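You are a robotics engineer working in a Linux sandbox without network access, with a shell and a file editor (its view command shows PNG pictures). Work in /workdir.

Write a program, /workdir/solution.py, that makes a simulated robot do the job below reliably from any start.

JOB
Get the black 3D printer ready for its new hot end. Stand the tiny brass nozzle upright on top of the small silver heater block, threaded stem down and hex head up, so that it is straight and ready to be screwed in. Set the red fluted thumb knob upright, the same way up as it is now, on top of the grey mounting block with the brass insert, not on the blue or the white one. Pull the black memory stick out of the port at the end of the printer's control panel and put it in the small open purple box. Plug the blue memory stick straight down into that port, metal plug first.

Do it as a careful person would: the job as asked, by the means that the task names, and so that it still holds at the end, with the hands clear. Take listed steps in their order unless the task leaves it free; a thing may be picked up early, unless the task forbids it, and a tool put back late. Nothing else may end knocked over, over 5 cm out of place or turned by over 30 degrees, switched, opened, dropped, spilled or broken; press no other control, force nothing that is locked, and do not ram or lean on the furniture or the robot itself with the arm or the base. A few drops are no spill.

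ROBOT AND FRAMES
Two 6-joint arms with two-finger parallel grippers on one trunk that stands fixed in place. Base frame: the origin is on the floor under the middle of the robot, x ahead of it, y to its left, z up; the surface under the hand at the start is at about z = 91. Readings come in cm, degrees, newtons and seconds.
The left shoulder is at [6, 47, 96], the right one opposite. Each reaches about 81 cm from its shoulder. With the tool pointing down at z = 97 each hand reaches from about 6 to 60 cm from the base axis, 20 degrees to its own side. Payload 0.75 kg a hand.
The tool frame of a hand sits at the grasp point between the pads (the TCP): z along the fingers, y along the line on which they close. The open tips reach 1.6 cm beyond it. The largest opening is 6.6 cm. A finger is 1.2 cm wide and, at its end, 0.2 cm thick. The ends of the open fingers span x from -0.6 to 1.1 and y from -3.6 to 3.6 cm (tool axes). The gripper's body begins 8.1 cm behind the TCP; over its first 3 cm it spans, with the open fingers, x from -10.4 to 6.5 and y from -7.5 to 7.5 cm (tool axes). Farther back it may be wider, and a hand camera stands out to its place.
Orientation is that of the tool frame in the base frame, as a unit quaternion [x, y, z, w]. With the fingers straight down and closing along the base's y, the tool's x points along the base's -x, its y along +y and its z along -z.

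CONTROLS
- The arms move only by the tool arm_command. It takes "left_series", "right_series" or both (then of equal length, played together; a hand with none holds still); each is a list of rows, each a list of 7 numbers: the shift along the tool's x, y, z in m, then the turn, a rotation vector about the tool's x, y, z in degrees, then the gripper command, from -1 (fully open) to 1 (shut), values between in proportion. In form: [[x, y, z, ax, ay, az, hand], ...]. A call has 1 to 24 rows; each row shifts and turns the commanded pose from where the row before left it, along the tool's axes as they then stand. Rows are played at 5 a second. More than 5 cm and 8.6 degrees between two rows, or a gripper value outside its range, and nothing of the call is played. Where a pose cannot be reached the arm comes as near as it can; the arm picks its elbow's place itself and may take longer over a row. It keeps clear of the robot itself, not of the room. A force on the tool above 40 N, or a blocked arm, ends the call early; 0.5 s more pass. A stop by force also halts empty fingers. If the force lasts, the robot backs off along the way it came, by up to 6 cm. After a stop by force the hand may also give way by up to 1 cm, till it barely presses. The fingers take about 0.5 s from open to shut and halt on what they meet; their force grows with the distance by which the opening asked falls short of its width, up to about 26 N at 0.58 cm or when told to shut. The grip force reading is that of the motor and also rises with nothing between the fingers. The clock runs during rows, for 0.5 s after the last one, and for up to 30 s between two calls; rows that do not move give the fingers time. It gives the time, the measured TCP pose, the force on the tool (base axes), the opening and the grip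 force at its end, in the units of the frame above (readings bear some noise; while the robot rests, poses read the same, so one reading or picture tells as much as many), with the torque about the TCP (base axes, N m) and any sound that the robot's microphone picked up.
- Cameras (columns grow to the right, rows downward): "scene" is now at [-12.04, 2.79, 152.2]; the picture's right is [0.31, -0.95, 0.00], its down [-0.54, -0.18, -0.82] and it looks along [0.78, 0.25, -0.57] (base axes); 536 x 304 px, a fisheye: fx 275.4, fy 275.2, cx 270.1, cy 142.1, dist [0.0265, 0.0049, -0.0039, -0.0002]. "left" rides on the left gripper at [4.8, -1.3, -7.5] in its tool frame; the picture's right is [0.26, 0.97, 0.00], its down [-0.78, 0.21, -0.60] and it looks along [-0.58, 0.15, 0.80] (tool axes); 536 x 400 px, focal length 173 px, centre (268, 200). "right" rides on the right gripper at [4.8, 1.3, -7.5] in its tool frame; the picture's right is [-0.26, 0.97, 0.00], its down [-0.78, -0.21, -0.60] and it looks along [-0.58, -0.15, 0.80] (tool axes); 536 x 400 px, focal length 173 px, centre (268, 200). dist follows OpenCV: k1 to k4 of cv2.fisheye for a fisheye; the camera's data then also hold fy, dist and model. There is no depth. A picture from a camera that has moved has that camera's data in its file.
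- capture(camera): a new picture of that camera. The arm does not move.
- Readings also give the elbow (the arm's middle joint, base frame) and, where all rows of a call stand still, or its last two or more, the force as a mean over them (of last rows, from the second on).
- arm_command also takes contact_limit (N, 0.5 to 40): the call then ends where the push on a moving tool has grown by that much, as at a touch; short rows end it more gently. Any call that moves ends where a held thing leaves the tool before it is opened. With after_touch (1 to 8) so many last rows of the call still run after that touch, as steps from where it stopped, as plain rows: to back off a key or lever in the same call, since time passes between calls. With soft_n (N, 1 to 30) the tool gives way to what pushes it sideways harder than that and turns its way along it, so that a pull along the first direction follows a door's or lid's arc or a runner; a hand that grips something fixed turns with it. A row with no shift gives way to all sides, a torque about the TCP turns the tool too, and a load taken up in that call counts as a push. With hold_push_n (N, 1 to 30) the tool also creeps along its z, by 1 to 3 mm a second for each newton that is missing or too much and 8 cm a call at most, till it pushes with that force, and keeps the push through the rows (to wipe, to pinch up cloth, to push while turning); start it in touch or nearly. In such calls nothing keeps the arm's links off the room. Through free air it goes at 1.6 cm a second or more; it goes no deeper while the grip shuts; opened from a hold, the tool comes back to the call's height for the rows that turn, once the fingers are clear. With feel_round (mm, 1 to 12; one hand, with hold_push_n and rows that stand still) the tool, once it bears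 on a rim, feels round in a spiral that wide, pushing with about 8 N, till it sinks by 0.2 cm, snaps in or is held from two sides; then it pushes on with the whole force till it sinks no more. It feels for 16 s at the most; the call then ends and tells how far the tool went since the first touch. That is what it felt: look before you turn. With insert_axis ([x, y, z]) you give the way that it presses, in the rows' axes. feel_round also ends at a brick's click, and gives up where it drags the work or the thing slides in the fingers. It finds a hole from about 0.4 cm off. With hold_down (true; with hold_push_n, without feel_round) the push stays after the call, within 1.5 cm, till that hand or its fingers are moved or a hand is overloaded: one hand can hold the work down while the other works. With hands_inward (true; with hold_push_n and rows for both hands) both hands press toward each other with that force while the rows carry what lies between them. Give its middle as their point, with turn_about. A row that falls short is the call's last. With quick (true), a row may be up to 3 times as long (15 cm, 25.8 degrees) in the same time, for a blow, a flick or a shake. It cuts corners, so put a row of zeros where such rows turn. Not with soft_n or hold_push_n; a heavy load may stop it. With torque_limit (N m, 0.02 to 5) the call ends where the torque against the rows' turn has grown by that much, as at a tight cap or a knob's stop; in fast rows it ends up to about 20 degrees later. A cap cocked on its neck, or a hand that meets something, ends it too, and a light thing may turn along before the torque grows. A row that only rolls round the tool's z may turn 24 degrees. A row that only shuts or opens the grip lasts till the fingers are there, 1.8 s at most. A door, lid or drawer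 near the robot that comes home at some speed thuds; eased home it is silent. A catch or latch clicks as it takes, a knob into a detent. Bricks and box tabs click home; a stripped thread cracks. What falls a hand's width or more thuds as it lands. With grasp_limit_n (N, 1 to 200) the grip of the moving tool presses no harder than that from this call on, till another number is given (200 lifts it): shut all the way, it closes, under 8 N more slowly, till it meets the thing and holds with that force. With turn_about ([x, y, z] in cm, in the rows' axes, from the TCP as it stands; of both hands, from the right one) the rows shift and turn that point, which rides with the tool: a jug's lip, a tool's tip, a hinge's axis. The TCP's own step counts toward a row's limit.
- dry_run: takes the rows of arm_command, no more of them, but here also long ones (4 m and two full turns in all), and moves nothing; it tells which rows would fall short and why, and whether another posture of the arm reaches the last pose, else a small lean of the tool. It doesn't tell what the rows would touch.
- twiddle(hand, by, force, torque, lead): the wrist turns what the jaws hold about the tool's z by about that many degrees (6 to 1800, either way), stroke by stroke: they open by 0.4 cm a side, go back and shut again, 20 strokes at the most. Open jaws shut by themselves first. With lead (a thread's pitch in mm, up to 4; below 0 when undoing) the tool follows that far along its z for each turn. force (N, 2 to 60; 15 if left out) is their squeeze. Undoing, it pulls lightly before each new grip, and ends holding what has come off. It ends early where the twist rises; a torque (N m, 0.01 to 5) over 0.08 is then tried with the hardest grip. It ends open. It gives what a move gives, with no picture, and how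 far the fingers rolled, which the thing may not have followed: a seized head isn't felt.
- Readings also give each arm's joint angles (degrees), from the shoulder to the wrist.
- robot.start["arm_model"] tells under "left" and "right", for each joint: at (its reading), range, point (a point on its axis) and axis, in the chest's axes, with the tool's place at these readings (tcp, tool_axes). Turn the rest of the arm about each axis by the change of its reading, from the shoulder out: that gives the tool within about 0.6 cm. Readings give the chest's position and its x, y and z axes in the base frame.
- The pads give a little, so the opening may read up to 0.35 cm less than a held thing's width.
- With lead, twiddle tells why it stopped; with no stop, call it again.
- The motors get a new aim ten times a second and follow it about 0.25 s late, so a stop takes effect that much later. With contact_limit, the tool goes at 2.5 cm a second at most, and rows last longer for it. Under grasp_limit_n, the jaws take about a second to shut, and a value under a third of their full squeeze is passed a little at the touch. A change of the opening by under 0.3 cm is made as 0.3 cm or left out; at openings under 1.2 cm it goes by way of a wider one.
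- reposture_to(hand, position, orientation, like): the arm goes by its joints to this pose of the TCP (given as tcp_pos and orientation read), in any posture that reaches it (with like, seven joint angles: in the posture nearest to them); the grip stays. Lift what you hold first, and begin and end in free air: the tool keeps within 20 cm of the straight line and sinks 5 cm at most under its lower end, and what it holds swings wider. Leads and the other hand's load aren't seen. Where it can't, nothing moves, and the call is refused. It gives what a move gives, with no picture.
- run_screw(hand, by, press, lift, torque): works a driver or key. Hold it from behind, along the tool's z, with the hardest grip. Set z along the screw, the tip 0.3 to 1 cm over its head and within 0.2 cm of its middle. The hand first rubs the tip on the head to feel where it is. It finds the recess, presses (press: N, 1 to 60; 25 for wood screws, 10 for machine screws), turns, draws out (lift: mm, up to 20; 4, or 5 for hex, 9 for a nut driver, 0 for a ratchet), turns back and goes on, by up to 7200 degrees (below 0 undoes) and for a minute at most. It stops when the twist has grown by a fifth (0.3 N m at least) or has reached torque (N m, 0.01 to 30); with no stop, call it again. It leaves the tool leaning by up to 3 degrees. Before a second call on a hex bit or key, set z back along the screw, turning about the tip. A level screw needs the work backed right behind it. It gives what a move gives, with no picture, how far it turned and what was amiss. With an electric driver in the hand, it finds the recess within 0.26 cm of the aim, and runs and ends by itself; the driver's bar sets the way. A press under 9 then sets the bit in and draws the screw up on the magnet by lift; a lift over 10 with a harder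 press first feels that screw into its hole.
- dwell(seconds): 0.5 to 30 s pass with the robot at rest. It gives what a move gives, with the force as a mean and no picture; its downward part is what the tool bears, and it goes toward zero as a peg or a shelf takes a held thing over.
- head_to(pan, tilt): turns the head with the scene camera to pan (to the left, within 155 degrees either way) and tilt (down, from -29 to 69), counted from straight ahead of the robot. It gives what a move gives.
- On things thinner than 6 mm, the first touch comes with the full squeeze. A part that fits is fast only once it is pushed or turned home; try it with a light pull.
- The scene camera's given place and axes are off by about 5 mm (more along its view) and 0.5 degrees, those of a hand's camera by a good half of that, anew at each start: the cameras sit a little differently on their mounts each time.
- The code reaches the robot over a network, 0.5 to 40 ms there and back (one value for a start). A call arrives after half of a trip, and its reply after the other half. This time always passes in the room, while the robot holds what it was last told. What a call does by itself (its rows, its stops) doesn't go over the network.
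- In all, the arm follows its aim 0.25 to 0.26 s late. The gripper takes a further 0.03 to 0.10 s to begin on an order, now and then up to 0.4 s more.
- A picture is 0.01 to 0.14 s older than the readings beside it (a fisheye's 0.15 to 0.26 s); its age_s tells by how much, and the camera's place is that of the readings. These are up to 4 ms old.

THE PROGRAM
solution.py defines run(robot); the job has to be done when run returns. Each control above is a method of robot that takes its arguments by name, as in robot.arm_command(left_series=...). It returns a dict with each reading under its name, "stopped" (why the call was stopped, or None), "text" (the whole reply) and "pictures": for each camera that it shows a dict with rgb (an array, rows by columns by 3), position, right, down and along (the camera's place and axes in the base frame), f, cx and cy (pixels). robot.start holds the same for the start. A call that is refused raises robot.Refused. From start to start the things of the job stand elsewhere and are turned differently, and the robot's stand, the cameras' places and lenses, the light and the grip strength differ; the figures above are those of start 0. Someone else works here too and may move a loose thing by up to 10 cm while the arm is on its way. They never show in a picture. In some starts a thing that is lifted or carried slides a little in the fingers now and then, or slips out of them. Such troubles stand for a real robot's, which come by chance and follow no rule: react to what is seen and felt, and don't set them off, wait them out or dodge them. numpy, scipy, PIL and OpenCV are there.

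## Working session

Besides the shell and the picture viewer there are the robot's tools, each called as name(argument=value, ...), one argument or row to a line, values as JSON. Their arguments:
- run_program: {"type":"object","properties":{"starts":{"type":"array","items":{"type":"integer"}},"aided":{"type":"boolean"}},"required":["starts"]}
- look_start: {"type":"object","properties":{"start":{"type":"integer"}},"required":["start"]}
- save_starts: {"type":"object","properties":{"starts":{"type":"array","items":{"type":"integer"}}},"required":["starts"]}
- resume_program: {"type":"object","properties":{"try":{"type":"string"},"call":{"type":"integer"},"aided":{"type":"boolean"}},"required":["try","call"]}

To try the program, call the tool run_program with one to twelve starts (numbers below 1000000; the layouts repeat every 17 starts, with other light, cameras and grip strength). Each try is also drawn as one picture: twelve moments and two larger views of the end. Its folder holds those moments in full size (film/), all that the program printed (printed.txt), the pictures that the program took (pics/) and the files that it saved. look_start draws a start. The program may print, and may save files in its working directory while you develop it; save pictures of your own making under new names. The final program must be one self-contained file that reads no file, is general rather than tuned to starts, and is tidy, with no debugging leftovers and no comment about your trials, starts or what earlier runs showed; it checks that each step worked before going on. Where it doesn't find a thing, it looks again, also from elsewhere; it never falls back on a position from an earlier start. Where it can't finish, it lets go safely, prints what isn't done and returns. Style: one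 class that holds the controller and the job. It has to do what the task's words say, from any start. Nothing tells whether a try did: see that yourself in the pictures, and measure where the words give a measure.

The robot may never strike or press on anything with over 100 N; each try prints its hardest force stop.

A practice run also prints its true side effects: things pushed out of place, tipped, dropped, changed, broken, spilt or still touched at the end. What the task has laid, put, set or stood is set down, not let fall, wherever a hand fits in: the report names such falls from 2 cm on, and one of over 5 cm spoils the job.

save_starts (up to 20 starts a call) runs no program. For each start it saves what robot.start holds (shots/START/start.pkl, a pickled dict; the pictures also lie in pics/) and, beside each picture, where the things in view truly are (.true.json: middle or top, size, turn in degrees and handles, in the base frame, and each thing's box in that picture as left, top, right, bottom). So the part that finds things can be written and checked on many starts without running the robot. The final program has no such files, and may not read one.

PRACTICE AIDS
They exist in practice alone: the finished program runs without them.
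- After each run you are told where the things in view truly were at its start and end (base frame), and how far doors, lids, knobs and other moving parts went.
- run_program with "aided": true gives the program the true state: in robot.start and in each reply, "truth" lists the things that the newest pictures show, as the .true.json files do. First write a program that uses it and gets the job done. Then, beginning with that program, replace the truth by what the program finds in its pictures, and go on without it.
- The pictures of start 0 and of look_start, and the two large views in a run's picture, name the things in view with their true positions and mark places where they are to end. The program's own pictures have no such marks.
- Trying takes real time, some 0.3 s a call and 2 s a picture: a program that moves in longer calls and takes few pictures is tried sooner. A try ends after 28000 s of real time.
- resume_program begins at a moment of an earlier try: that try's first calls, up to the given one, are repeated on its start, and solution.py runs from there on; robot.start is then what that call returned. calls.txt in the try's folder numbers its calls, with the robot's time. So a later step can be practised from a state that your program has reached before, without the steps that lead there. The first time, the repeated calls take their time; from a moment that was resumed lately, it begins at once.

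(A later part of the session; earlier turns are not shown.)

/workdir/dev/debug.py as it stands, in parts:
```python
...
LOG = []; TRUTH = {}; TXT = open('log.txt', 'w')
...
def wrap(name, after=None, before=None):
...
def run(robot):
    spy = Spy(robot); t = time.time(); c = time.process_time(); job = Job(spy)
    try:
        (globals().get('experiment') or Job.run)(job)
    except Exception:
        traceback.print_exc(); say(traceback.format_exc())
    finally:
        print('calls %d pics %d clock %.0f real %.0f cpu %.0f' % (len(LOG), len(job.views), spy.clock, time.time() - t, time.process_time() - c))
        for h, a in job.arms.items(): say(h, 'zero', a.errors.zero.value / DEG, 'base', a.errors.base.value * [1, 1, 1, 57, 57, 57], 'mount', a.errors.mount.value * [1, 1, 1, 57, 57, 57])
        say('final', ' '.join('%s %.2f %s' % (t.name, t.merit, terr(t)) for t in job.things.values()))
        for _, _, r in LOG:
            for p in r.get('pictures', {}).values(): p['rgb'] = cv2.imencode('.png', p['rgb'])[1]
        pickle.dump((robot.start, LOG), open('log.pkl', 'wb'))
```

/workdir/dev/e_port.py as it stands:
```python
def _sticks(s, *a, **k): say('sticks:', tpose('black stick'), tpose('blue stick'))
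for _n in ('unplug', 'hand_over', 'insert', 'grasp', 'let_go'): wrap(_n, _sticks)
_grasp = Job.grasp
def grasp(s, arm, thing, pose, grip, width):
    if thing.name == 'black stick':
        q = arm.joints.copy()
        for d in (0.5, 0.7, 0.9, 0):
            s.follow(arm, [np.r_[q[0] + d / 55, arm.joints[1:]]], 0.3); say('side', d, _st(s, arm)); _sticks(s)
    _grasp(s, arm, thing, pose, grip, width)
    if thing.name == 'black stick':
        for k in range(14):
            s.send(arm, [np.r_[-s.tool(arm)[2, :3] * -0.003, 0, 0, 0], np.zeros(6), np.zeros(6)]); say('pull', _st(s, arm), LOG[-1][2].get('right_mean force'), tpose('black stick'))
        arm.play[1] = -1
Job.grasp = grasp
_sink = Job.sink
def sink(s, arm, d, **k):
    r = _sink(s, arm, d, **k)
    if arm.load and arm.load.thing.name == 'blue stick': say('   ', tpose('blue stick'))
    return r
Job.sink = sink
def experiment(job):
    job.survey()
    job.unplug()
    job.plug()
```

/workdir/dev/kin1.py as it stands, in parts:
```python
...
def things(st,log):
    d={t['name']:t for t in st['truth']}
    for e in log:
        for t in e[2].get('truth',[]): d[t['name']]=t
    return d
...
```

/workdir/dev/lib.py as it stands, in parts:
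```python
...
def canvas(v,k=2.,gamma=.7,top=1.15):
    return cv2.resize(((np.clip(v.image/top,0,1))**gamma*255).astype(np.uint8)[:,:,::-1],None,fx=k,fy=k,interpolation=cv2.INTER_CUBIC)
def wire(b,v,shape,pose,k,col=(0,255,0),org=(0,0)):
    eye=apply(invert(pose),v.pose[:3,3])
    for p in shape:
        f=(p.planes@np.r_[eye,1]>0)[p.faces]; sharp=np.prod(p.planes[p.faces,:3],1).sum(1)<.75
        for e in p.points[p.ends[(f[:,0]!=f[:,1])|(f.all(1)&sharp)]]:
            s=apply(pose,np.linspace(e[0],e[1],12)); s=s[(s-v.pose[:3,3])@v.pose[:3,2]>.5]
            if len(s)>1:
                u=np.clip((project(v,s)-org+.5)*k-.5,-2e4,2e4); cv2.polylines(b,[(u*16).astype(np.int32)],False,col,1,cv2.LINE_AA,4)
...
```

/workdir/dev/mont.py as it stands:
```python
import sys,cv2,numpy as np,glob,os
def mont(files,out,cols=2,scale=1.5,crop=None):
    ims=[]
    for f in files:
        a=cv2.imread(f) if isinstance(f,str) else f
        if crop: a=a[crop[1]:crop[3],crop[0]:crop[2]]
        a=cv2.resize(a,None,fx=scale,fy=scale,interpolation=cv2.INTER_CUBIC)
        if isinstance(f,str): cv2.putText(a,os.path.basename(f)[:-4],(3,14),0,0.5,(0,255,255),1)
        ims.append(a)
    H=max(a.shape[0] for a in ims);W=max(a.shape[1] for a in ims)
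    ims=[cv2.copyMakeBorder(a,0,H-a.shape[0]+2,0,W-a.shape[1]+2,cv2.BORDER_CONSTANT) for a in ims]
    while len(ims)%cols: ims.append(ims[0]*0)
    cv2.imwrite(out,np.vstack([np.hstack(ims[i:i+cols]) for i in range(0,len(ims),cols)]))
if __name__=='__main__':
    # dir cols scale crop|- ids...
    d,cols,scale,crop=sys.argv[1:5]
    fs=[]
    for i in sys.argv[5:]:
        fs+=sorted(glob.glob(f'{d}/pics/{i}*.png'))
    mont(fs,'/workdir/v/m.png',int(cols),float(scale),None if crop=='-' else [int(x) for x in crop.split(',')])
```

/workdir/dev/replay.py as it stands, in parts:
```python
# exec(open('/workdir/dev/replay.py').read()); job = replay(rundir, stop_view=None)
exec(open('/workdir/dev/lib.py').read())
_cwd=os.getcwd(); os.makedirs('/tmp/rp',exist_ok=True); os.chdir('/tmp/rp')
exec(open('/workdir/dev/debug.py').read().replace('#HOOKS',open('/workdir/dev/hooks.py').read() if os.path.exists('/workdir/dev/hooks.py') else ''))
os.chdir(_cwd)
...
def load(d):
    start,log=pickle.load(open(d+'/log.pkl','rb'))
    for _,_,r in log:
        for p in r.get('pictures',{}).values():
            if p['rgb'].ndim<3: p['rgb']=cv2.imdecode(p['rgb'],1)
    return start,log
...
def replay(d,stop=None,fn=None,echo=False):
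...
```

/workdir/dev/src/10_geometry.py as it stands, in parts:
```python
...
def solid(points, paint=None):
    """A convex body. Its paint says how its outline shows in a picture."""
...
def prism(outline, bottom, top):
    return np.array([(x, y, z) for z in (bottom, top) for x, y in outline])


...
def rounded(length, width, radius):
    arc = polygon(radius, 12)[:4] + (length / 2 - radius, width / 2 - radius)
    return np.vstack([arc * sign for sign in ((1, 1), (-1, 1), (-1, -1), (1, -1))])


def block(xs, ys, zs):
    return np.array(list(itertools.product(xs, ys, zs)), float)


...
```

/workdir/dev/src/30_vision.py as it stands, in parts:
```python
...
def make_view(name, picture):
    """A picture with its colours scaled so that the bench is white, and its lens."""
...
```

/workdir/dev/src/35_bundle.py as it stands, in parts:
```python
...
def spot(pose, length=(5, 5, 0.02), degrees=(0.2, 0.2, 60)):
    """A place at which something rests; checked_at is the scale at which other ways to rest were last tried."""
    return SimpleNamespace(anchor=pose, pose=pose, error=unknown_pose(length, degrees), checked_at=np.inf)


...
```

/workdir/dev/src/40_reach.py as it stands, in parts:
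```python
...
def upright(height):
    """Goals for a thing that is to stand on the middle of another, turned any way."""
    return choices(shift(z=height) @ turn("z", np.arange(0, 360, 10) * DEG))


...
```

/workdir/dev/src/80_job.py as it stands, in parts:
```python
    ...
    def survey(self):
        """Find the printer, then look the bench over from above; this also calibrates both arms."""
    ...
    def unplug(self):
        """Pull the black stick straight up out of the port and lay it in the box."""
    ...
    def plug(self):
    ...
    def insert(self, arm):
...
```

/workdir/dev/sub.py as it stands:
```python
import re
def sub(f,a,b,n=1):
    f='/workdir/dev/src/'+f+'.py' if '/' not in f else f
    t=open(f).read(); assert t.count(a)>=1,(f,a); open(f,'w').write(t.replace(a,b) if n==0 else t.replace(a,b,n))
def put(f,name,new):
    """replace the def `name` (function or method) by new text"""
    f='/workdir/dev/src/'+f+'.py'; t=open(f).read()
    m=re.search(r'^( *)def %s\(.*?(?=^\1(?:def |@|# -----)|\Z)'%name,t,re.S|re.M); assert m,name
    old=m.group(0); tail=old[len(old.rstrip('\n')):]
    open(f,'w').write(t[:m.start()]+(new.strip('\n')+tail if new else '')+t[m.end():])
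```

run_program(
  starts=[8,26],
  aided=true,
)

```text
start 8: the program ran to its end; ended at 184 s after 103 calls; force stops 0; side effects: none; picture: runs/011_start8/film.png
truly, at the start (base frame, cm): brass nozzle middle [38.4, 2.4, 92.0], turned 74.0 degrees; heater block middle [50.1, 13.0, 91.5], turned 78.0 degrees; red fluted knob middle [35.3, 25.4, 92.0], turned 14.0 degrees; grey mounting block middle [55.0, 10.5, 92.0], turned 92.0 degrees; black memory stick middle [46.0, -9.6, 99.1], turned -180.0 degrees; purple project box middle [39.2, -5.4, 92.3], turned -178.0 degrees; blue memory stick middle [45.4, 22.1, 91.4], turned 70.0 degrees; printer one stick port top [46.0, -9.6, 96.5], turned 180.0 degrees; printer one back right levelling wheel middle [48.2, -50.7, 98.0], turned to 0.0 degrees (shut -180.0, open 180.0); printer two power button middle [18.3, -72.1, 102.8], slid to -0.0 (shut 0.0, open 0.2); printer one front right levelling wheel middle [48.2, -25.3, 98.0], turned to 0.0 degrees (shut -180.0, open 180.0); printer one print head middle [61.1, -36.9, 122.7], slid to 0.0 (shut -13.0, open 14.0); printer one bed middle [61.0, -38.0, 100.1], slid to 0.0 (shut -9.0, open 7.0); printer one gantry middle [67.9, -39.0, 123.1], slid to 16.0 (shut 0.0, open 36.0); blank memory stick middle [58.0, 42.0, 93.6], turned 90.0 degrees
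truly, at the end (base frame, cm): brass nozzle middle [38.4, 2.4, 92.0], turned 74.0 degrees; heater block middle [50.1, 13.0, 91.5], turned 78.0 degrees; red fluted knob middle [35.3, 25.4, 92.0], turned 14.0 degrees; grey mounting block middle [55.0, 10.5, 92.0], turned 92.0 degrees; black memory stick middle [39.7, -5.4, 92.3], turned 0.0 degrees; purple project box middle [39.2, -5.4, 92.3], turned -178.0 degrees; blue memory stick middle [33.7, -10.3, 91.9], turned -173.0 degrees; printer one stick port top [46.0, -9.6, 96.5], turned 180.0 degrees; printer one stop button middle [53.5, -6.3, 94.1], slid to -0.0 (shut 0.0, open 0.2); printer one start button middle [57.5, -7.1, 94.7], slid to -0.0 (shut 0.0, open 0.2); printer one front right levelling wheel middle [48.2, -25.3, 98.0], turned to 0.0 degrees (shut -180.0, open 180.0); printer one bed middle [61.0, -38.0, 100.1], slid to 0.0 (shut -9.0, open 7.0); printer one print head middle [61.1, -36.9, 122.7], slid to 0.0 (shut -13.0, open 14.0); blue mounting block middle [71.0, 14.5, 92.0], turned 98.0 degrees; blank memory stick middle [58.0, 42.0, 93.6], turned 90.0 degrees; printer one gantry middle [67.9, -39.0, 123.1], slid to 16.0 (shut 0.0, open 36.0)
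truly, parts that move: printer one back right levelling wheel turns from -180 (shut) to 180 (open) degrees: 0 at the start, 0 to 0 on the way, 0 at the end; printer two power button slides from 0 (shut) to 2 (open) mm: -0 at the start, -0 to -0 on the way, -0 at the end; printer one front right levelling wheel turns from -180 (shut) to 180 (open) degrees: 0 at the start, 0 to 0 on the way, 0 at the end; printer one print head slides from -130 (shut) to 140 (open) mm: 0 at the start, 0 to 0 on the way, 0 at the end; printer one bed slides from -90 (shut) to 70 (open) mm: 0 at the start, 0 to 0 on the way, 0 at the end; printer one gantry slides from 0 (shut) to 360 (open) mm: 160 at the start, 160 to 160 on the way, 160 at the end; printer two mode dial turns from 0 (shut) to 240 (open) degrees: -0 at the start, -0 to -0 on the way, -0 at the end; printer two start button slides from 0 (shut) to 2 (open) mm: -0 at the start, -0 to -0 on the way, -0 at the end
calls 103 pics 27 clock 184 real 269 cpu 27

start 26: the program ran to its end; ended at 201 s after 115 calls; force stops 0; side effects: none; picture: runs/011_start26/film.png
truly, at the start (base frame, cm): heater block middle [52.9, 7.7, 91.5], turned -17.0 degrees; red fluted knob middle [38.2, 11.8, 92.0], turned 120.0 degrees; grey mounting block middle [59.6, -0.5, 92.0], turned -6.0 degrees; black memory stick middle [51.0, -14.6, 99.1], turned -180.0 degrees; purple project box middle [38.9, -18.7, 92.3], turned -26.0 degrees; blue memory stick middle [50.4, 17.1, 91.4], turned 70.0 degrees; printer one stick port top [51.0, -14.6, 96.5], turned 180.0 degrees; printer one front right levelling wheel middle [53.2, -30.3, 98.0], turned to 0.0 degrees (shut -180.0, open 180.0); blank memory stick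 middle [63.0, 37.0, 93.6], turned 90.0 degrees; ball bearing middle [63.0, 45.0, 91.3], turned 90.0 degrees
truly, at the end (base frame, cm): heater block middle [52.9, 7.7, 91.5], turned -17.0 degrees; red fluted knob middle [38.2, 11.8, 92.0], turned 120.0 degrees; grey mounting block middle [59.6, -0.5, 92.0], turned -6.0 degrees; black memory stick middle [39.4, -17.5, 91.8], turned 62.0 degrees; purple project box middle [38.9, -18.7, 92.3], turned -26.0 degrees; blue memory stick middle [51.0, -14.6, 100.0], turned -176.0 degrees; printer one stick port top [51.0, -14.6, 96.5], turned 180.0 degrees; printer one stop button middle [58.5, -11.3, 94.1], slid to -0.0 (shut 0.0, open 0.2); printer one start button middle [62.5, -12.1, 94.7], slid to -0.0 (shut 0.0, open 0.2); printer one front right levelling wheel middle [53.2, -30.3, 98.0], turned to 0.0 degrees (shut -180.0, open 180.0); printer one mode dial middle [68.0, -12.2, 95.5], turned to -0.0 degrees (shut 0.0, open 240.0); printer one bed middle [66.0, -43.0, 100.1], slid to 0.0 (shut -9.0, open 7.0); printer one print head middle [66.1, -41.9, 122.7], slid to 0.0 (shut -13.0, open 14.0); blue mounting block middle [76.0, 9.5, 92.0], turned 98.0 degrees; printer one gantry middle [72.9, -44.0, 123.1], slid to 16.0 (shut 0.0, open 36.0); white mounting block middle [76.0, 16.0, 92.0], turned 106.0 degrees
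truly, parts that move: printer one front right levelling wheel turns from -180 (shut) to 180 (open) degrees: 0 at the start, 0 to 0 on the way, 0 at the end; printer two mode dial turns from 0 (shut) to 240 (open) degrees: -0 at the start, -0 to -0 on the way, -0 at the end; printer two start button slides from 0 (shut) to 2 (open) mm: -0 at the start, -0 to -0 on the way, -0 at the end; printer two stop button slides from 0 (shut) to 2 (open) mm: -0 at the start, -0 to -0 on the way, -0 at the end; printer two power button slides from 0 (shut) to 2 (open) mm: -0 at the start, -0 to -0 on the way, -0 at the end; printer one back right levelling wheel turns from -180 (shut) to 180 (open) degrees: 0 at the start, 0 to 0 on the way, 0 at the end; printer one mode dial turns from 0 (shut) to 240 (open) degrees: -0 at the start, -0 to -0 on the way, -0 at the end; printer one bed slides from -90 (shut) to 70 (open) mm: 0 at the start, 0 to 0 on the way, 0 at the end
calls 115 pics 31 clock 201 real 295 cpu 33
```

```bash
cd /workdir && for d in runs/011_start8 runs/011_start26; do echo $d; sed -n '/plan black/,$p' $d/log.txt | sed -E 's/ (knob|box|grey|nozz|heat|blac)[-*][0-9.]+(\[[^]]*\])?//g; s/blue stick c\[[^]]*\] tilt 90 yaw 70.0 z\[91.0, 91.9\]//' | cut -c1-200 | grep -v "^ \|put:\|travelled\|open" | awk '!/pull/ || ++n<=6'; done
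```

```text
runs/011_start8
[15] plan black stick right 6.0 z [ 0.4   0.   -0.91] xz -0.4 -> [ 0.5   0.02 -0.87]
[18] view right  prin*0.80[0.31 0.35] blue-0.83
[20] settled [ 0.    0.13 -0.84 -0.86  0.54  0.07] tip [ 46.57  -9.38 100.68] F [-2.1 -2.8  1.8] w 2.04
[21] sank 0.71 of 0.59 tip [46.62 -9.34 99.97] F [-6.6 -8.7 -1.8] w 2.04 None
[22] sank 0.16 of 0.12 tip [46.59 -9.37 99.81] F [4.4 5.6 6.2] w 2.04 None
[23] side 0.5 tip [46.16 -8.94 99.64] F [-10.6 -14.5  -4.3] w 2.04
[23] sticks: black stick c[46.0, -9.6, 99.1] tilt 0 yaw -180.0 z[96.5, 101.7] 
[24] side 0.7 tip [46.06 -8.88 99.6 ] F [-10.7 -14.9  -4.7] w 2.04
[24] sticks: black stick c[46.0, -9.6, 99.1] tilt 0 yaw -180.0 z[96.5, 101.7] 
[25] side 0.9 tip [46.05 -8.65 99.62] F [2.7 1.9 3.8] w 2.04
[25] sticks: black stick c[46.0, -9.6, 99.1] tilt 0 yaw -180.0 z[96.5, 101.7] 
[26] side 0 tip [46.56 -9.27 99.62] F [-1.2  0.5  2.5] w 2.04
[26] sticks: black stick c[46.0, -9.6, 99.1] tilt 0 yaw -180.0 z[96.5, 101.7] 
[27] sticks: black stick c[46.0, -9.8, 99.1] tilt 2 yaw -180.0 z[96.5, 101.7] 
[28] pull tip [46.67 -9.32 99.56] F [-0.6 -1.8 -0.7] w 0.78 [-1.03, -2.07, -0.47] black stick c[46.0, -9.7, 99.1] tilt 1 yaw -180.0 z[96.5, 101.7]
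[29] pull tip [46.53 -9.31 99.71] F [-11.  -15.   -8.7] w 0.78 [-10.15, -13.36, -8.28] black stick c[45.9, -9.7, 99.3] tilt 1 yaw 180.0 z[96.7, 101.9]
[30] pull tip [46.54 -9.31 99.92] F [-10.6 -12.7  -8.1] w 0.78 [-11.17, -13.74, -8.61] black stick c[45.9, -9.7, 99.5] tilt 1 yaw -180.0 z[96.9, 102.1]
[31] pull tip [ 46.51  -9.31 100.33] F [-11.  -14.5  -7.8] w 0.78 [-10.84, -14.52, -8.75] black stick c[45.9, -9.8, 99.8] tilt 1 yaw -180.0 z[97.2, 102.5]
[32] pull tip [ 46.53  -9.32 100.45] F [ -9.1 -13.8  -9. ] w 0.78 [-9.58, -13.39, -9.86] black stick c[45.9, -9.8, 100.0] tilt 1 yaw -180.0 z[97.4, 102.6]
[33] pull tip [ 46.5   -9.35 100.9 ] F [-11.4 -14.9  -8. ] w 0.78 [-11.16, -15.72, -8.36] black stick c[45.9, -9.8, 100.4] tilt 1 yaw -180.0 z[97.8, 103.0]
[45] load None slid [0. 0. 0. 0. 0. 0.] err [ 0.07  0.42 -0.11] tilt 54.7 55
[45] view right  prin-0.80 blue*0.83[0.12 0.46 0.03]
[47] load None slid [0. 0. 0. 0. 0. 0.] err [0.04 0.26 0.  ] tilt 55.5 56
[47] view right  prin-0.80 blue*0.83[0.14 0.46 0.03]
[48] settled [-0.05  0.03 -1.07 -1.07  0.47 -0.14] tip [39.35 -5.09 94.37] F [0.4 0.6 4.2] w 0.78
[49] sank 0.96 of 0.97 tip [39.23 -5.18 93.4 ] F [-3.  -6.5  3.4] w 0.78 None
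[50] sank -0.01 of 0.20 tip [39.24 -5.18 93.41] F [ -4.  -10.4   2.4] w 0.78 None
[51] sticks: black stick c[39.7, -5.4, 92.3] tilt 90 yaw 0.0 z[91.4, 93.2] 
[53] view right  prin-0.80 blue*0.83[0.16 0.42 0.03]
[53] sticks: black stick c[39.7, -5.4, 92.3] tilt 90 yaw 0.0 z[91.4, 93.2] 
[55] plan blue stick left 3.0 z [ 0.47 -0.17 -0.87] xz -0.5 -> [-0.62 -0.57 -0.53]
[58] view left F prin-0.80 blue*0.83[0.17 0.4  0.03]
[60] view left F prin-0.80 blue*0.84[0.18 0.4  0.03]
[61] settled [-0.02  0.05 -1.12  0.68  1.26  0.01] tip [45.46 22.5  92.55] F [ 0.5 -2.3  6.7] w 2.89
[62] sank 1.07 of 0.87 tip [45.33 22.54 91.48] F [-2.2  1.7  3.7] w 2.89 None
[63] sticks: black stick c[39.7, -5.4, 92.3] tilt 90 yaw 0.0 z[91.4, 93.2] 
[67] load sup 0.71 strain 1 slid [ 0.01 -0.02  0.01 -0.45  0.33 -0.39] err [ 0.19  0.31 -0.1 ] tilt 64.7 65
[67] view left  prin-0.80
[71] view right  prin-0.80 blue*0.87[0.13 0.17 0.12]
[73] load sup 0.73 strain 1 slid [ 0.02 -0.02  0.03 -0.13  0.01 -0.11] err [ 0.13  0.27 -0.01] tilt 64.7 65
[73] view left  prin-0.80 blue*0.87[0.13 0.24 0.07]
[74] view right  prin-0.80 blue*0.87[0.14 0.25 0.05]
[75] settled [ 0.    0.08 -1.13 -1.19  0.09  0.07] tip [ 35.15  16.2  106.14] F [ -8.9 -23.4  -5. ] w 4.39
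[76] sank 0.81 of 0.88 tip [ 35.27  16.26 105.34] F [ -4.4 -11.9   0.8] w 4.39 None
[77] sank 0.37 of 0.32 tip [ 35.41  16.36 104.96] F [-0.6 -4.4  2.7] w 4.39 None
[78] sticks: black stick c[39.7, -5.4, 92.3] tilt 90 yaw 0.0 z[91.4, 93.2] blue stick c[35.9, 16.2, 104.7] tilt 65 yaw -57.0 z[102.9, 106.4]
[80] glided [ 0.28  0.04 -0.05  0.1  -0.11  0.05] tip [ 39.77  20.01 107.9 ] F [-20.4   5.1  -5.9] w 3.57 
[81] view left  prin-0.80
[82] load sup 0.59 strain 12 slid [ 0.08 -0.15  0.02  0.13 -0.21 -0.56] err [0.14 0.18 0.13] tilt 64.6 65
[82] view right  prin-0.80
[82] sticks: black stick c[39.7, -5.4, 92.3] tilt 90 yaw 0.0 z[91.4, 93.2] blue stick c[35.9, 16.2, 104.6] tilt 65 yaw -57.0 z[102.9, 106.4]
[87] load sup 0.55 strain 7 slid [-0.1   0.09 -0.06  0.51 -0.49  1.9 ] err [0.09 0.22 0.13] tilt 1.6 1
[87] view right  prin*0.84[0.34 0.27]
[89] load sup 0.65 strain 1 slid [-0.    0.03  0.02  0.42 -0.22  0.48] err [0.13 0.22 0.13] tilt 2.5 2
[89] view right  prin*0.84[0.35 0.27]
[90] settled [ 0.06  0.12 -0.76 -0.82  0.42  0.12] tip [ 46.59  -9.41 100.98] F [1.  3.7 6.4] w 0.78
[91] load sup 0.54 strain 2 slid [ 0.01 -0.06 -0.02  0.01  0.06 -0.66] err [0.08 0.2  0.17] tilt 0.6 1
[91] view right  prin-0.84
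[92] sank 0.44 of 1.06 tip [ 46.68  -9.44 100.53] F [-6.5 -7.4  6.3] w 0.78 None
[92]     blue stick c[46.2, -9.7, 100.1] tilt 1 yaw -178.0 z[97.5, 102.7]
[93] sank -0.01 of 1.02 tip [ 46.82  -9.37 100.54] F [-11.1 -15.2   7.6] w 0.78 None
[93]     blue stick c[46.4, -9.6, 100.1] tilt 1 yaw -178.0 z[97.5, 102.7]
[94] sank -0.00 of 0.20 tip [ 46.84  -9.34 100.55] F [-11.1 -13.2   9.5] w 0.78 None
[94]     blue stick c[46.4, -9.6, 100.1] tilt 1 yaw -178.0 z[97.5, 102.7]
[95] load sup 0.63 strain 0 slid [-0.01  0.02 -0.    0.2  -0.15  0.28] err [0.13 0.18 0.14] tilt 0.8 1
[95] view right  prin-0.84
[96] sank 0.02 of 0.20 tip [ 46.9   -9.3  100.51] F [-2.7  0.6 18. ] w 0.78 None
[96]     blue stick c[46.4, -9.6, 100.1] tilt 1 yaw -178.0 z[97.5, 102.7]
[97] sank -0.02 of 0.20 tip [ 47.    -9.24 100.54] F [ 1.4  4.1 21.1] w 0.78 None
[97]     blue stick c[46.5, -9.5, 100.1] tilt 0 yaw -178.0 z[97.5, 102.7]
[98] sank 0.00 of 0.20 tip [ 47.01  -9.22 100.53] F [-6.9 -7.1 14.3] w 0.78 None
[98]     blue stick c[46.5, -9.5, 100.1] tilt 0 yaw -178.0 z[97.5, 102.7]
[99] sank -0.01 of 0.20 tip [ 47.01  -9.22 100.54] F [-9.7 -9.4 15.6] w 0.78 None
[99]     blue stick c[46.5, -9.5, 100.1] tilt 0 yaw -177.0 z[97.5, 102.7]
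[100] load sup 0.60 strain 1 slid [ 0.04 -0.06 -0.02  1.02  0.41 -0.13] err [0.18 0.19 0.14] tilt 1.8 0
[100] view right  prin-0.84
[101] sticks: black stick c[39.7, -5.4, 92.3] tilt 90 yaw 0.0 z[91.4, 93.2] blue stick c[33.7, -10.3, 91.9] tilt 90 yaw -173.0 z[91.0, 92.8]
[103] view right  prin*0.84[0.36 0.28]
[103] sticks: black stick c[39.7, -5.4, 92.3] tilt 90 yaw 0.0 z[91.4, 93.2] blue stick c[33.7, -10.3, 91.9] tilt 90 yaw -173.0 z[91.0, 92.8]
[103] left zero [ 0.23  0.34  0.68 -0.25 -1.66 -0.34] base [-0.24  0.27  0.41  0.23 -0.45  0.02] mount [-0.15  0.22  0.11 -0.31  0.2  -0.1 ]
[103] right zero [-1.65 -0.5   0.2   6.65 -1.35  0.13] base [-0.01 -0.55 -0.01  0.19  0.24 -0.15] mount [ 0.06 -0.09  0.34  0.37  0.03  0.  ]
[103] final printer 0.84 [0.36 0.28] knob 0.91 [0.09 0.39 0.01] box 0.91 [0.22 0.25 0.03] blue stick 0.00  grey block 0.85 [0.23 0.4  0.01] nozzle 0.98 [ 0.2   0.29 -0.03] heater 0.73 [0.17 0.39 0.05]
runs/011_start26
[17] plan black stick right 4.9 z [ 0.31  0.   -0.95] xz -0.3 -> [ 0.53 -0.26 -0.81]
[20] view right  prin*0.85[ 0.34 -0.29] blue-0.78
[22] settled [ 0.15  0.09 -1.25 -0.62  1.16 -0.3 ] tip [ 51.37 -14.99 101.08] F [-2.9 -3.3  2.5] w 2.05
[23] sank 1.19 of 1.00 tip [ 51.45 -14.84  99.89] F [-4.8 -4.9  1.5] w 2.05 None
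[24] side 0.5 tip [ 51.27 -14.58  99.8 ] F [-0.7 -0.7  3.7] w 2.05
[24] sticks: black stick c[51.0, -14.6, 99.1] tilt 0 yaw -180.0 z[96.5, 101.7] 
[25] side 0.7 tip [ 51.05 -14.26  99.72] F [-14.3 -13.6  -5. ] w 2.05
[25] sticks: black stick c[51.0, -14.6, 99.1] tilt 1 yaw -180.0 z[96.5, 101.7] 
[26] side 0.9 tip [ 50.83 -13.89  99.59] F [5.7 5.  6.1] w 2.05
[26] sticks: black stick c[51.0, -14.1, 99.1] tilt 13 yaw -180.0 z[96.4, 101.7] 
[27] side 0 tip [ 51.37 -14.83  99.52] F [2.  2.6 5.4] w 2.05
[27] sticks: black stick c[51.0, -14.2, 99.1] tilt 10 yaw 180.0 z[96.5, 101.7] 
[28] sticks: black stick c[51.0, -14.6, 99.1] tilt 2 yaw 180.0 z[96.5, 101.7] 
[29] pull tip [ 51.39 -14.91  99.76] F [-16.7 -13.1  -6.3] w 0.81 [-16.73, -13.17, -6.23] black stick c[51.0, -14.6, 99.3] tilt 1 yaw 180.0 z[96.7, 102.0]
[30] pull tip [ 51.46 -14.91 100.15] F [-16.5 -13.2  -6.7] w 0.81 [-17.25, -13.92, -7.66] black stick c[51.1, -14.7, 99.7] tilt 1 yaw 180.0 z[97.1, 102.3]
[31] pull tip [ 51.46 -14.92 100.36] F [-16.7 -13.1  -7.6] w 0.81 [-17.41, -13.25, -8.28] black stick c[51.1, -14.7, 100.0] tilt 1 yaw 180.0 z[97.4, 102.6]
[32] pull tip [ 51.41 -14.95 100.86] F [-18.5 -14.9  -8. ] w 0.81 [-18.41, -15.2, -8.11] black stick c[51.1, -14.7, 100.4] tilt 1 yaw 179.0 z[97.8, 103.1]
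[33] pull tip [ 51.47 -14.94 101.15] F [-17.7 -15.7  -9.2] w 0.81 [-18.38, -15.12, -8.16] black stick c[51.1, -14.7, 100.7] tilt 1 yaw 179.0 z[98.1, 103.3]
[34] pull tip [ 51.45 -14.97 101.52] F [-19.4 -15.8  -7.5] w 0.81 [-18.61, -14.86, -8.59] black stick c[51.1, -14.7, 101.1] tilt 1 yaw 179.0 z[98.5, 103.7]
[46] load sup 0.62 strain 5 slid [0.13 0.02 0.29 0.67 4.98 2.18] err [ 0.31 -0.22 -0.21] tilt 59.2 52
[46] view right  prin*0.85[ 0.3  -0.24] blue*0.78[ 0.49 -0.12  0.05]
[48] load None slid [ 0.  0.  0.  0. -0. -0.] err [ 0.26 -0.24 -0.24] tilt 54.4 47
[48] view right  prin-0.85 blue-0.78
[49] settled [-0.05 -0.09 -1.03 -1.13  1.02  0.09] tip [ 39.12 -18.76  94.9 ] F [ -7.  -10.5  -0.2] w 0.81
[50] sank 0.90 of 0.93 tip [ 39.05 -18.61  94.  ] F [ -6.1 -10.9  -1.1] w 0.81 None
[51] sank 0.05 of 0.20 tip [ 39.05 -18.6   93.95] F [-6.1 -7.8  1.7] w 0.81 None
[52] sticks: black stick c[39.4, -17.5, 91.8] tilt 90 yaw 62.0 z[91.4, 92.3] 
[54] view right  prin-0.85 blue-0.78
[54] sticks: black stick c[39.4, -17.5, 91.8] tilt 90 yaw 62.0 z[91.4, 92.3] 
[55] plan blue stick left 3.6 z [ 0.47 -0.16 -0.87] xz -0.5 -> [-0.68 -0.67 -0.31]
[58] view left F prin-0.85 blue*0.82[ 0.49 -0.11  0.05]
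[60] view left F prin-0.85 blue*0.70[ 0.42 -0.18  0.06]
[61] find blue stick 0.70
[63] view left F prin-0.85 blue*0.88[ 0.39 -0.14  0.06]
[63] plan blue stick left 3.5 z [ 0.45 -0.22 -0.86] xz -0.5 -> [-0.68 -0.67 -0.31]
[66] view left F prin-0.85 blue*0.88[ 0.38 -0.11  0.06]
[68] view left F prin-0.85 blue*0.88[ 0.37 -0.11  0.06]
[70] settled [-0.01  0.13 -0.92  0.46  0.94  0.35] tip [47.75 12.63 92.36] F [-6.8  4.7  1.7] w 2.89
[71] sank 0.70 of 0.67 tip [47.83 12.74 91.66] F [-9.2  7.5  0. ] w 2.89 None
[72] sank 0.10 of 0.22 tip [47.84 12.78 91.55] F [-3.4  1.8  3.2] w 2.89 None
[73] sticks: black stick c[39.4, -17.5, 91.8] tilt 90 yaw 62.0 z[91.4, 92.3] blue stick c[47.5, 12.9, 91.5] tilt 90 yaw 64.0 z[91.0, 91.9]
[77] load sup 0.55 strain 5 slid [-0.02  0.12 -0.04  0.22  0.52  0.85] err [ 0.39 -0.24  0.03] tilt 53.3 53
[77] view left  prin-0.85
[81] view right F prin-0.85 blue*0.88[ 0.36 -0.24  0.08]
[83] load sup 0.52 strain 2 slid [ 0.01  0.04  0.    0.03 -0.01 -0.39] err [ 0.41 -0.24  0.03] tilt 53.1 53
[83] view left  prin-0.85
[84] view right F prin-0.85
[86] settled [ 0.04  0.06 -1.03 -0.51  0.09  0.18] tip [ 40.28  10.5  105.68] F [ -6.7 -10.2  -2.3] w 4.40
[87] sank 0.65 of 0.78 tip [ 40.33  10.58 105.03] F [-2.5 -1.6  3.9] w 4.40 None
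[88] sank 0.70 of 0.38 tip [ 40.33  10.62 104.33] F [-12.  -19.7  -6.7] w 4.40 None
[89] sticks: black stick c[39.4, -17.5, 91.8] tilt 90 yaw 62.0 z[91.4, 92.3] blue stick c[40.7, 10.8, 104.1] tilt 53 yaw -52.0 z[101.9, 106.3]
[91] glided [ 0.07  0.05 -0.09 -0.27 -0.36  0.09] tip [ 45.1   14.59 106.01] F [-26.1   7.   -3.8] w 3.59 
[92] view left  prin-0.85
[93] load sup 0.60 strain 6 slid [ 0.04 -0.07  0.05  0.5  -0.58  0.27] err [ 0.32 -0.3   0.14] tilt 51.8 53
[93] view right  prin-0.85
[93] sticks: black stick c[39.4, -17.5, 91.8] tilt 90 yaw 62.0 z[91.4, 92.3] blue stick c[40.8, 10.8, 104.0] tilt 53 yaw -52.0 z[101.8, 106.2]
[98] load sup 0.54 strain 3 slid [ 0.03  0.04 -0.    0.87  0.27  1.45] err [ 0.05 -0.19  0.03] tilt 0.7 2
[98] view right  prin*0.87[ 0.25 -0.17]
[100] load sup 0.56 strain 1 slid [-0.02  0.02 -0.    0.64 -0.25  1.23] err [ 0.01 -0.2   0.05] tilt 3.2 2
[100] view right  prin*0.87[ 0.26 -0.17]
[102] settled [ 0.03  0.09 -0.88 -0.5   1.   -0.15] tip [ 51.72 -14.84 101.4 ] F [-2.2 -1.6  2.1] w 0.81
[103] load sup 0.59 strain 2 slid [-0.01 -0.02 -0.    0.72 -0.24  1.31] err [ 0.03 -0.29  0.08] tilt 1.4 1
[103] view right  prin*0.87[ 0.27 -0.17]
[104] sank 0.65 of 1.18 tip [ 51.68 -14.96 100.75] F [-11.3  -8.1   2.8] w 0.81 None
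[104]     blue stick c[51.1, -14.8, 100.1] tilt 1 yaw -176.0 z[97.5, 102.7]
[105] sank 0.02 of 0.94 tip [ 51.86 -14.87 100.73] F [-3.4 -1.9 11.5] w 0.81 None
[105]     blue stick c[51.3, -14.7, 100.1] tilt 1 yaw -176.0 z[97.5, 102.7]
[106] sank 0.00 of 0.20 tip [ 51.86 -14.87 100.73] F [-7.9 -5.8 10.5] w 0.81 None
[106]     blue stick c[51.3, -14.7, 100.1] tilt 1 yaw -176.0 z[97.5, 102.7]
[107] load sup 0.57 strain 1 slid [-0.04 -0.02 -0.    0.32 -0.47  0.42] err [ 0.08 -0.25  0.04] tilt 1.2 1
[107] view right  prin*0.87[ 0.29 -0.18]
[108] sank -0.03 of 0.20 tip [ 51.94 -14.86 100.78] F [-4.5 -1.7 16.3] w 0.81 None
[108]     blue stick c[51.4, -14.7, 100.1] tilt 1 yaw -176.0 z[97.5, 102.7]
[109] sank -0.00 of 0.20 tip [ 51.96 -14.84 100.78] F [-9.3 -5.3 12.7] w 0.81 None
[109]     blue stick c[51.4, -14.6, 100.1] tilt 1 yaw -176.0 z[97.5, 102.7]
[110] sank 0.01 of 0.20 tip [ 51.99 -14.83 100.77] F [-10.9  -8.7  11.5] w 0.81 None
[110]     blue stick c[51.4, -14.6, 100.1] tilt 1 yaw -176.0 z[97.5, 102.7]
[111] sank -0.00 of 0.20 tip [ 52.03 -14.83 100.78] F [-1.7  1.7 19.3] w 0.81 None
[111]     blue stick c[51.4, -14.6, 100.1] tilt 1 yaw -176.0 z[97.5, 102.7]
[112] load sup 0.51 strain 1 slid [0.04 0.01 0.01 0.12 0.14 0.51] err [ 0.12 -0.31  0.06] tilt 1.2 1
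[112] view right  prin*0.87[ 0.29 -0.18]
[113] STOP None clock: 198.8
[113] sticks: black stick c[39.4, -17.5, 91.8] tilt 90 yaw 62.0 z[91.4, 92.3] blue stick c[51.0, -14.6, 100.0] tilt 11 yaw -176.0 z[97.3, 102.7]
[115] view right  prin*0.87[ 0.41 -0.23] blue*0.51[ 0.21 -0.28  0.13]
[115] sticks: black stick c[39.4, -17.5, 91.8] tilt 90 yaw 62.0 z[91.4, 92.3] blue stick c[51.0, -14.6, 100.0] tilt 11 yaw -176.0 z[97.3, 102.7]
[115] left zero [-0.65  0.33  0.17  1.6  -2.01 -6.64] base [ 0.06 -0.03  0.37  0.11 -0.11 -0.06] mount [-0.11  0.05  0.48  0.09  0.26 -0.05]
[115] right zero [-0.07 -0.02 -0.27 -1.1   1.57  1.11] base [ 0.46  0.11 -0.06 -0.01  0.21 -0.01] mount [-0.08 -0.24  0.03 -0.07  0.32  0.01]
[115] final printer 0.87 [ 0.41 -0.23] knob 0.97 [ 0.48 -0.09 -0.  ] box 0.87 [ 0.3  -0.21  0.02] blue stick 0.51 [ 0.21 -0.28  0.13] grey block 0.86 [ 0.48 -0.26 -0.  ] nozzle 0.94 [ 0.42 -0.22 -0.01
```

```bash
cd /workdir
ls runs/011_start8/pics | grep png | tail -7 | tr '\n' ' '; ls runs/011_start26/pics | grep png | tail -7| tr '\n' ' '; python3 - <<'E'
import glob,sys
sys.path.insert(0,'/workdir/dev')
from mont import mont
a=sorted(glob.glob('/workdir/runs/011_start8/pics/*.png'))[-6:]; b=sorted(glob.glob('/workdir/runs/011_start26/pics/*.png'))[-6:]
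mont(a[:3]+a[5:]+b[:3]+b[5:],'/workdir/v/m.png',4,3,(215,60,335,240))
E
```

```text
103_right.png 109_right.png 111_right.png 113_right.png 118_right.png 123_right.png 127_right.png 115_right.png 122_right.png 124_right.png 127_right.png 132_right.png 137_right.png 141_right.png 
```

View /workdir/v/m.png

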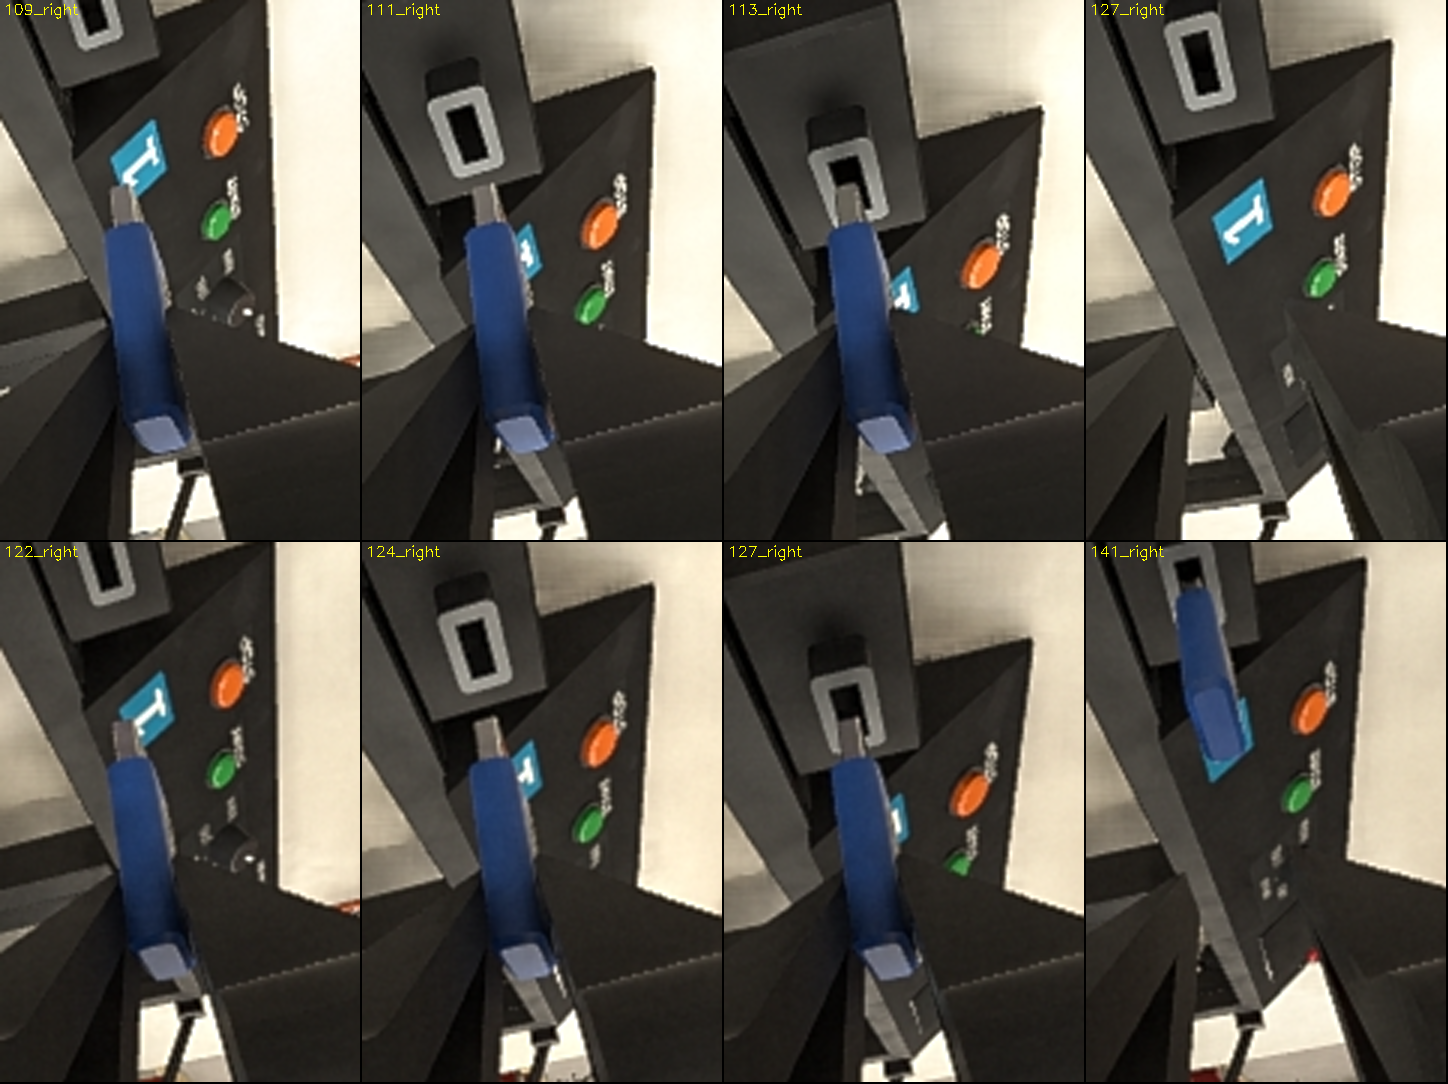

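```bash
cd /workdir && cat > /tmp/t6.py <<'E'
__name__='x'; exec(open('/workdir/dev/replay.py').read())
def exp(job): job.survey(); job.unplug(); job.plug()
def keep(s,v,*a):
    v.load=v.arm and v.arm.load and v.arm.load.pose; v.seen=v.arm and v.arm.load and v.arm.load.seen; v.width=v.arm and v.arm.width; v.pr=s.things['printer'].spot and s.things['printer'].spot.pose; v.p0=v.pose; v.t0=getattr(v,'tool',None)
wrap('study',keep)
out=[]
for d in ('runs/011_start8','runs/011_start26'):
    job=replay(d,fn=exp); pickle.dump(job.views[-8:],open('/tmp/v_%s.pkl'%d[-2:],'wb'))
    for v in [v for v in job.views if v.camera=='right' and v.load is not None][-6:][:4]:
        v.pose=v.p0; org=(235,70); k=5
        b=canvas(SimpleNamespace(image=v.image[70:235,235:305]),k)
        wire(b,v,job.things['blue stick'].shape,v.t0@v.load,k,(0,255,0),org)
        wire(b,v,[solid(prism(rounded(2.0,1.3,.25),6.49,6.5)),solid(block((-.7,.7),(-.35,.35),(6.49,6.5)))],v.pr,k,(0,0,255),org)
        if v.seen:
            for p,w in zip(v.seen.edges.pixels,v.seen.edges.weight): cv2.circle(b,tuple(((p-org+.5)*k).astype(int)),2,(0,255,255) if w>.3*v.seen.edges.weight.max() else (255,0,255),-1)
        out.append(b)
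mont([out[i] for i in (0,2,3,6)],'/workdir/v/m.png',4,1)
E
python3 /tmp/t6.py
```

```text
Traceback (most recent call last):
  File "/tmp/t6.py", line 8, in <module>
    job=replay(d,fn=exp); pickle.dump(job.views[-8:],open('/tmp/v_%s.pkl'%d[-2:],'wb'))
  File "<string>", line 37, in replay
  File "/tmp/t6.py", line 2, in exp
    def exp(job): job.survey(); job.unplug(); job.plug()
                                ~~~~~~~~~~^^
  File "/tmp/_cls.py", line 642, in unplug
    self.grasp(arm, stick, pose, plan.grip, plan.width)
    ~~~~~~~~~~^^^^^^^^^^^^^^^^^^^^^^^^^^^^^^^^^^^^^^^^^
  File "/tmp/_cls.py", line 519, in grasp
    raise RuntimeError(f"the fingers missed the {thing.name}")
RuntimeError: the fingers missed the black stick
```

View /workdir/v/m.png

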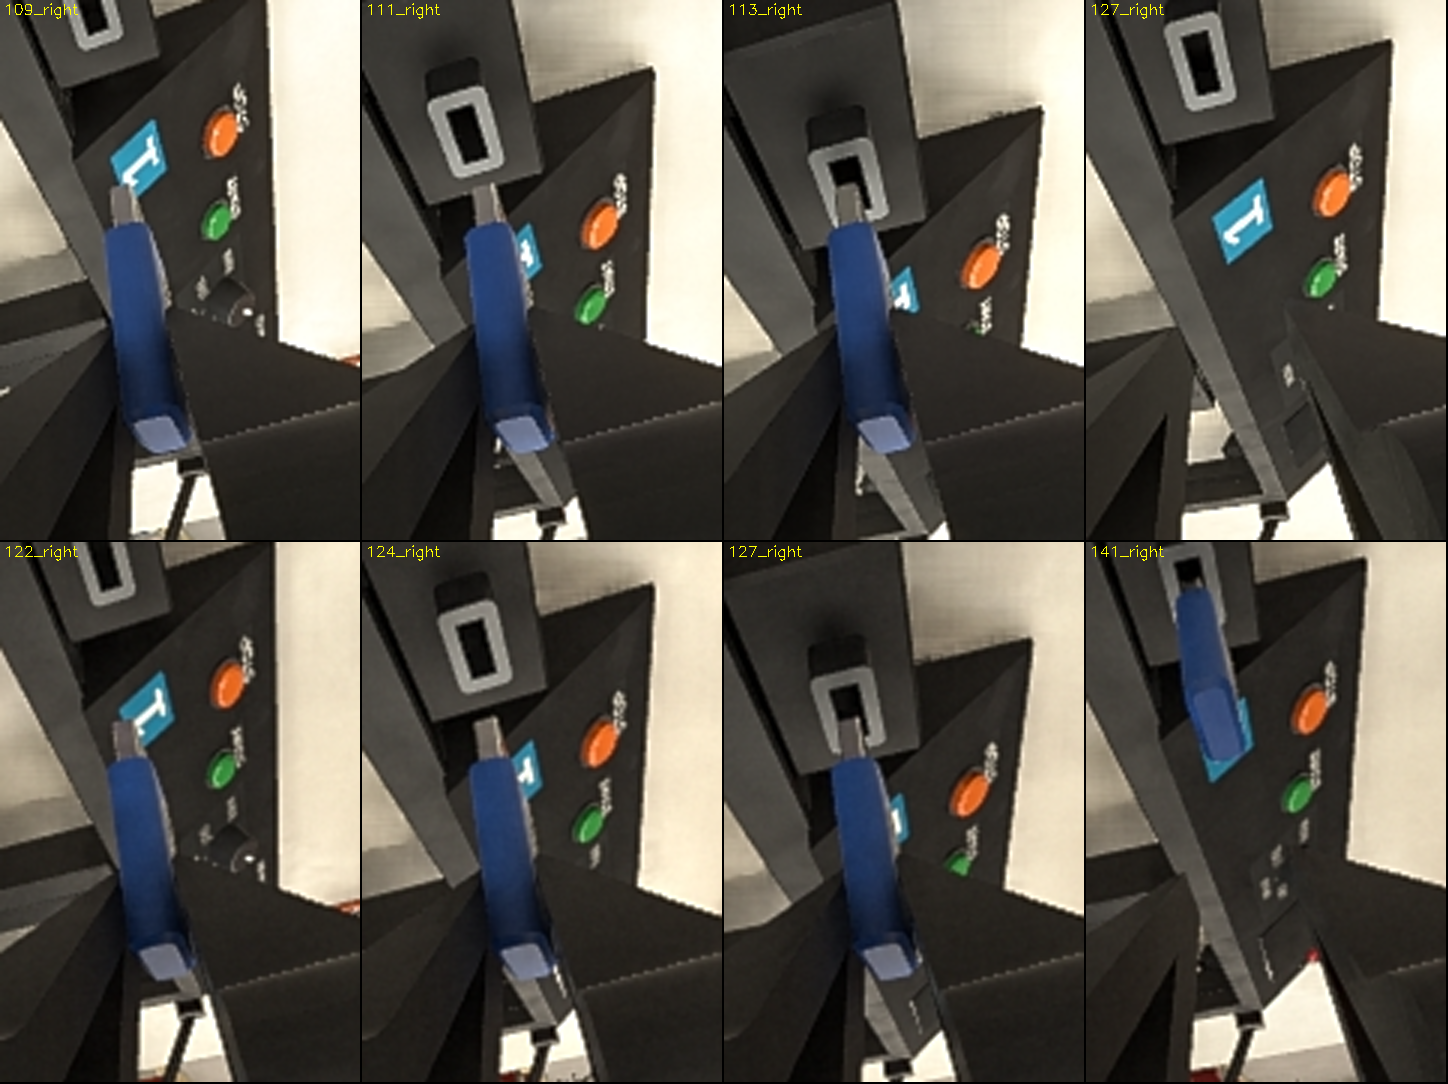

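```bash
cd /workdir && sed -i "s/^def exp(job).*/exec(open('\/workdir\/dev\/e_port.py').read()); exp=experiment/" /tmp/t6.py && python3 /tmp/t6.py && python3 - <<'E'
exec(open('/workdir/dev/sub.py').read())
sub('/workdir/dev/debug.py','#HOOKS','''STATE = []
wrap('study', lambda s, v, *a: STATE.append(dict(call=len(LOG), camera=v.camera, pose=v.pose, tool=getattr(v, 'tool', None), screens=v.screens, width=v.arm and v.arm.width, truth=dict(TRUTH),
     load=v.arm and v.arm.load and (v.arm.load.thing.name, v.arm.load.pose), things={n: t.spot.pose for n, t in s.things.items() if t.spot})))
#HOOKS''')
sub('/workdir/dev/debug.py',"open('log.pkl', 'wb'))","open('log.pkl', 'wb')); pickle.dump(STATE, open('state.pkl', 'wb'))")
E
cat >> dev/replay.py <<'E'
def views(d):
    start,log=load(d); out=[]
    for s in pickle.load(open(d+'/state.pkl','rb')):
        r=log[s['call']-1][2] if s['call'] else start
        v=make_view(s['camera'],r['pictures'][s['camera']]); vars(v).update(s); out.append(v)
    return out
E
```

```text
(no output)
```

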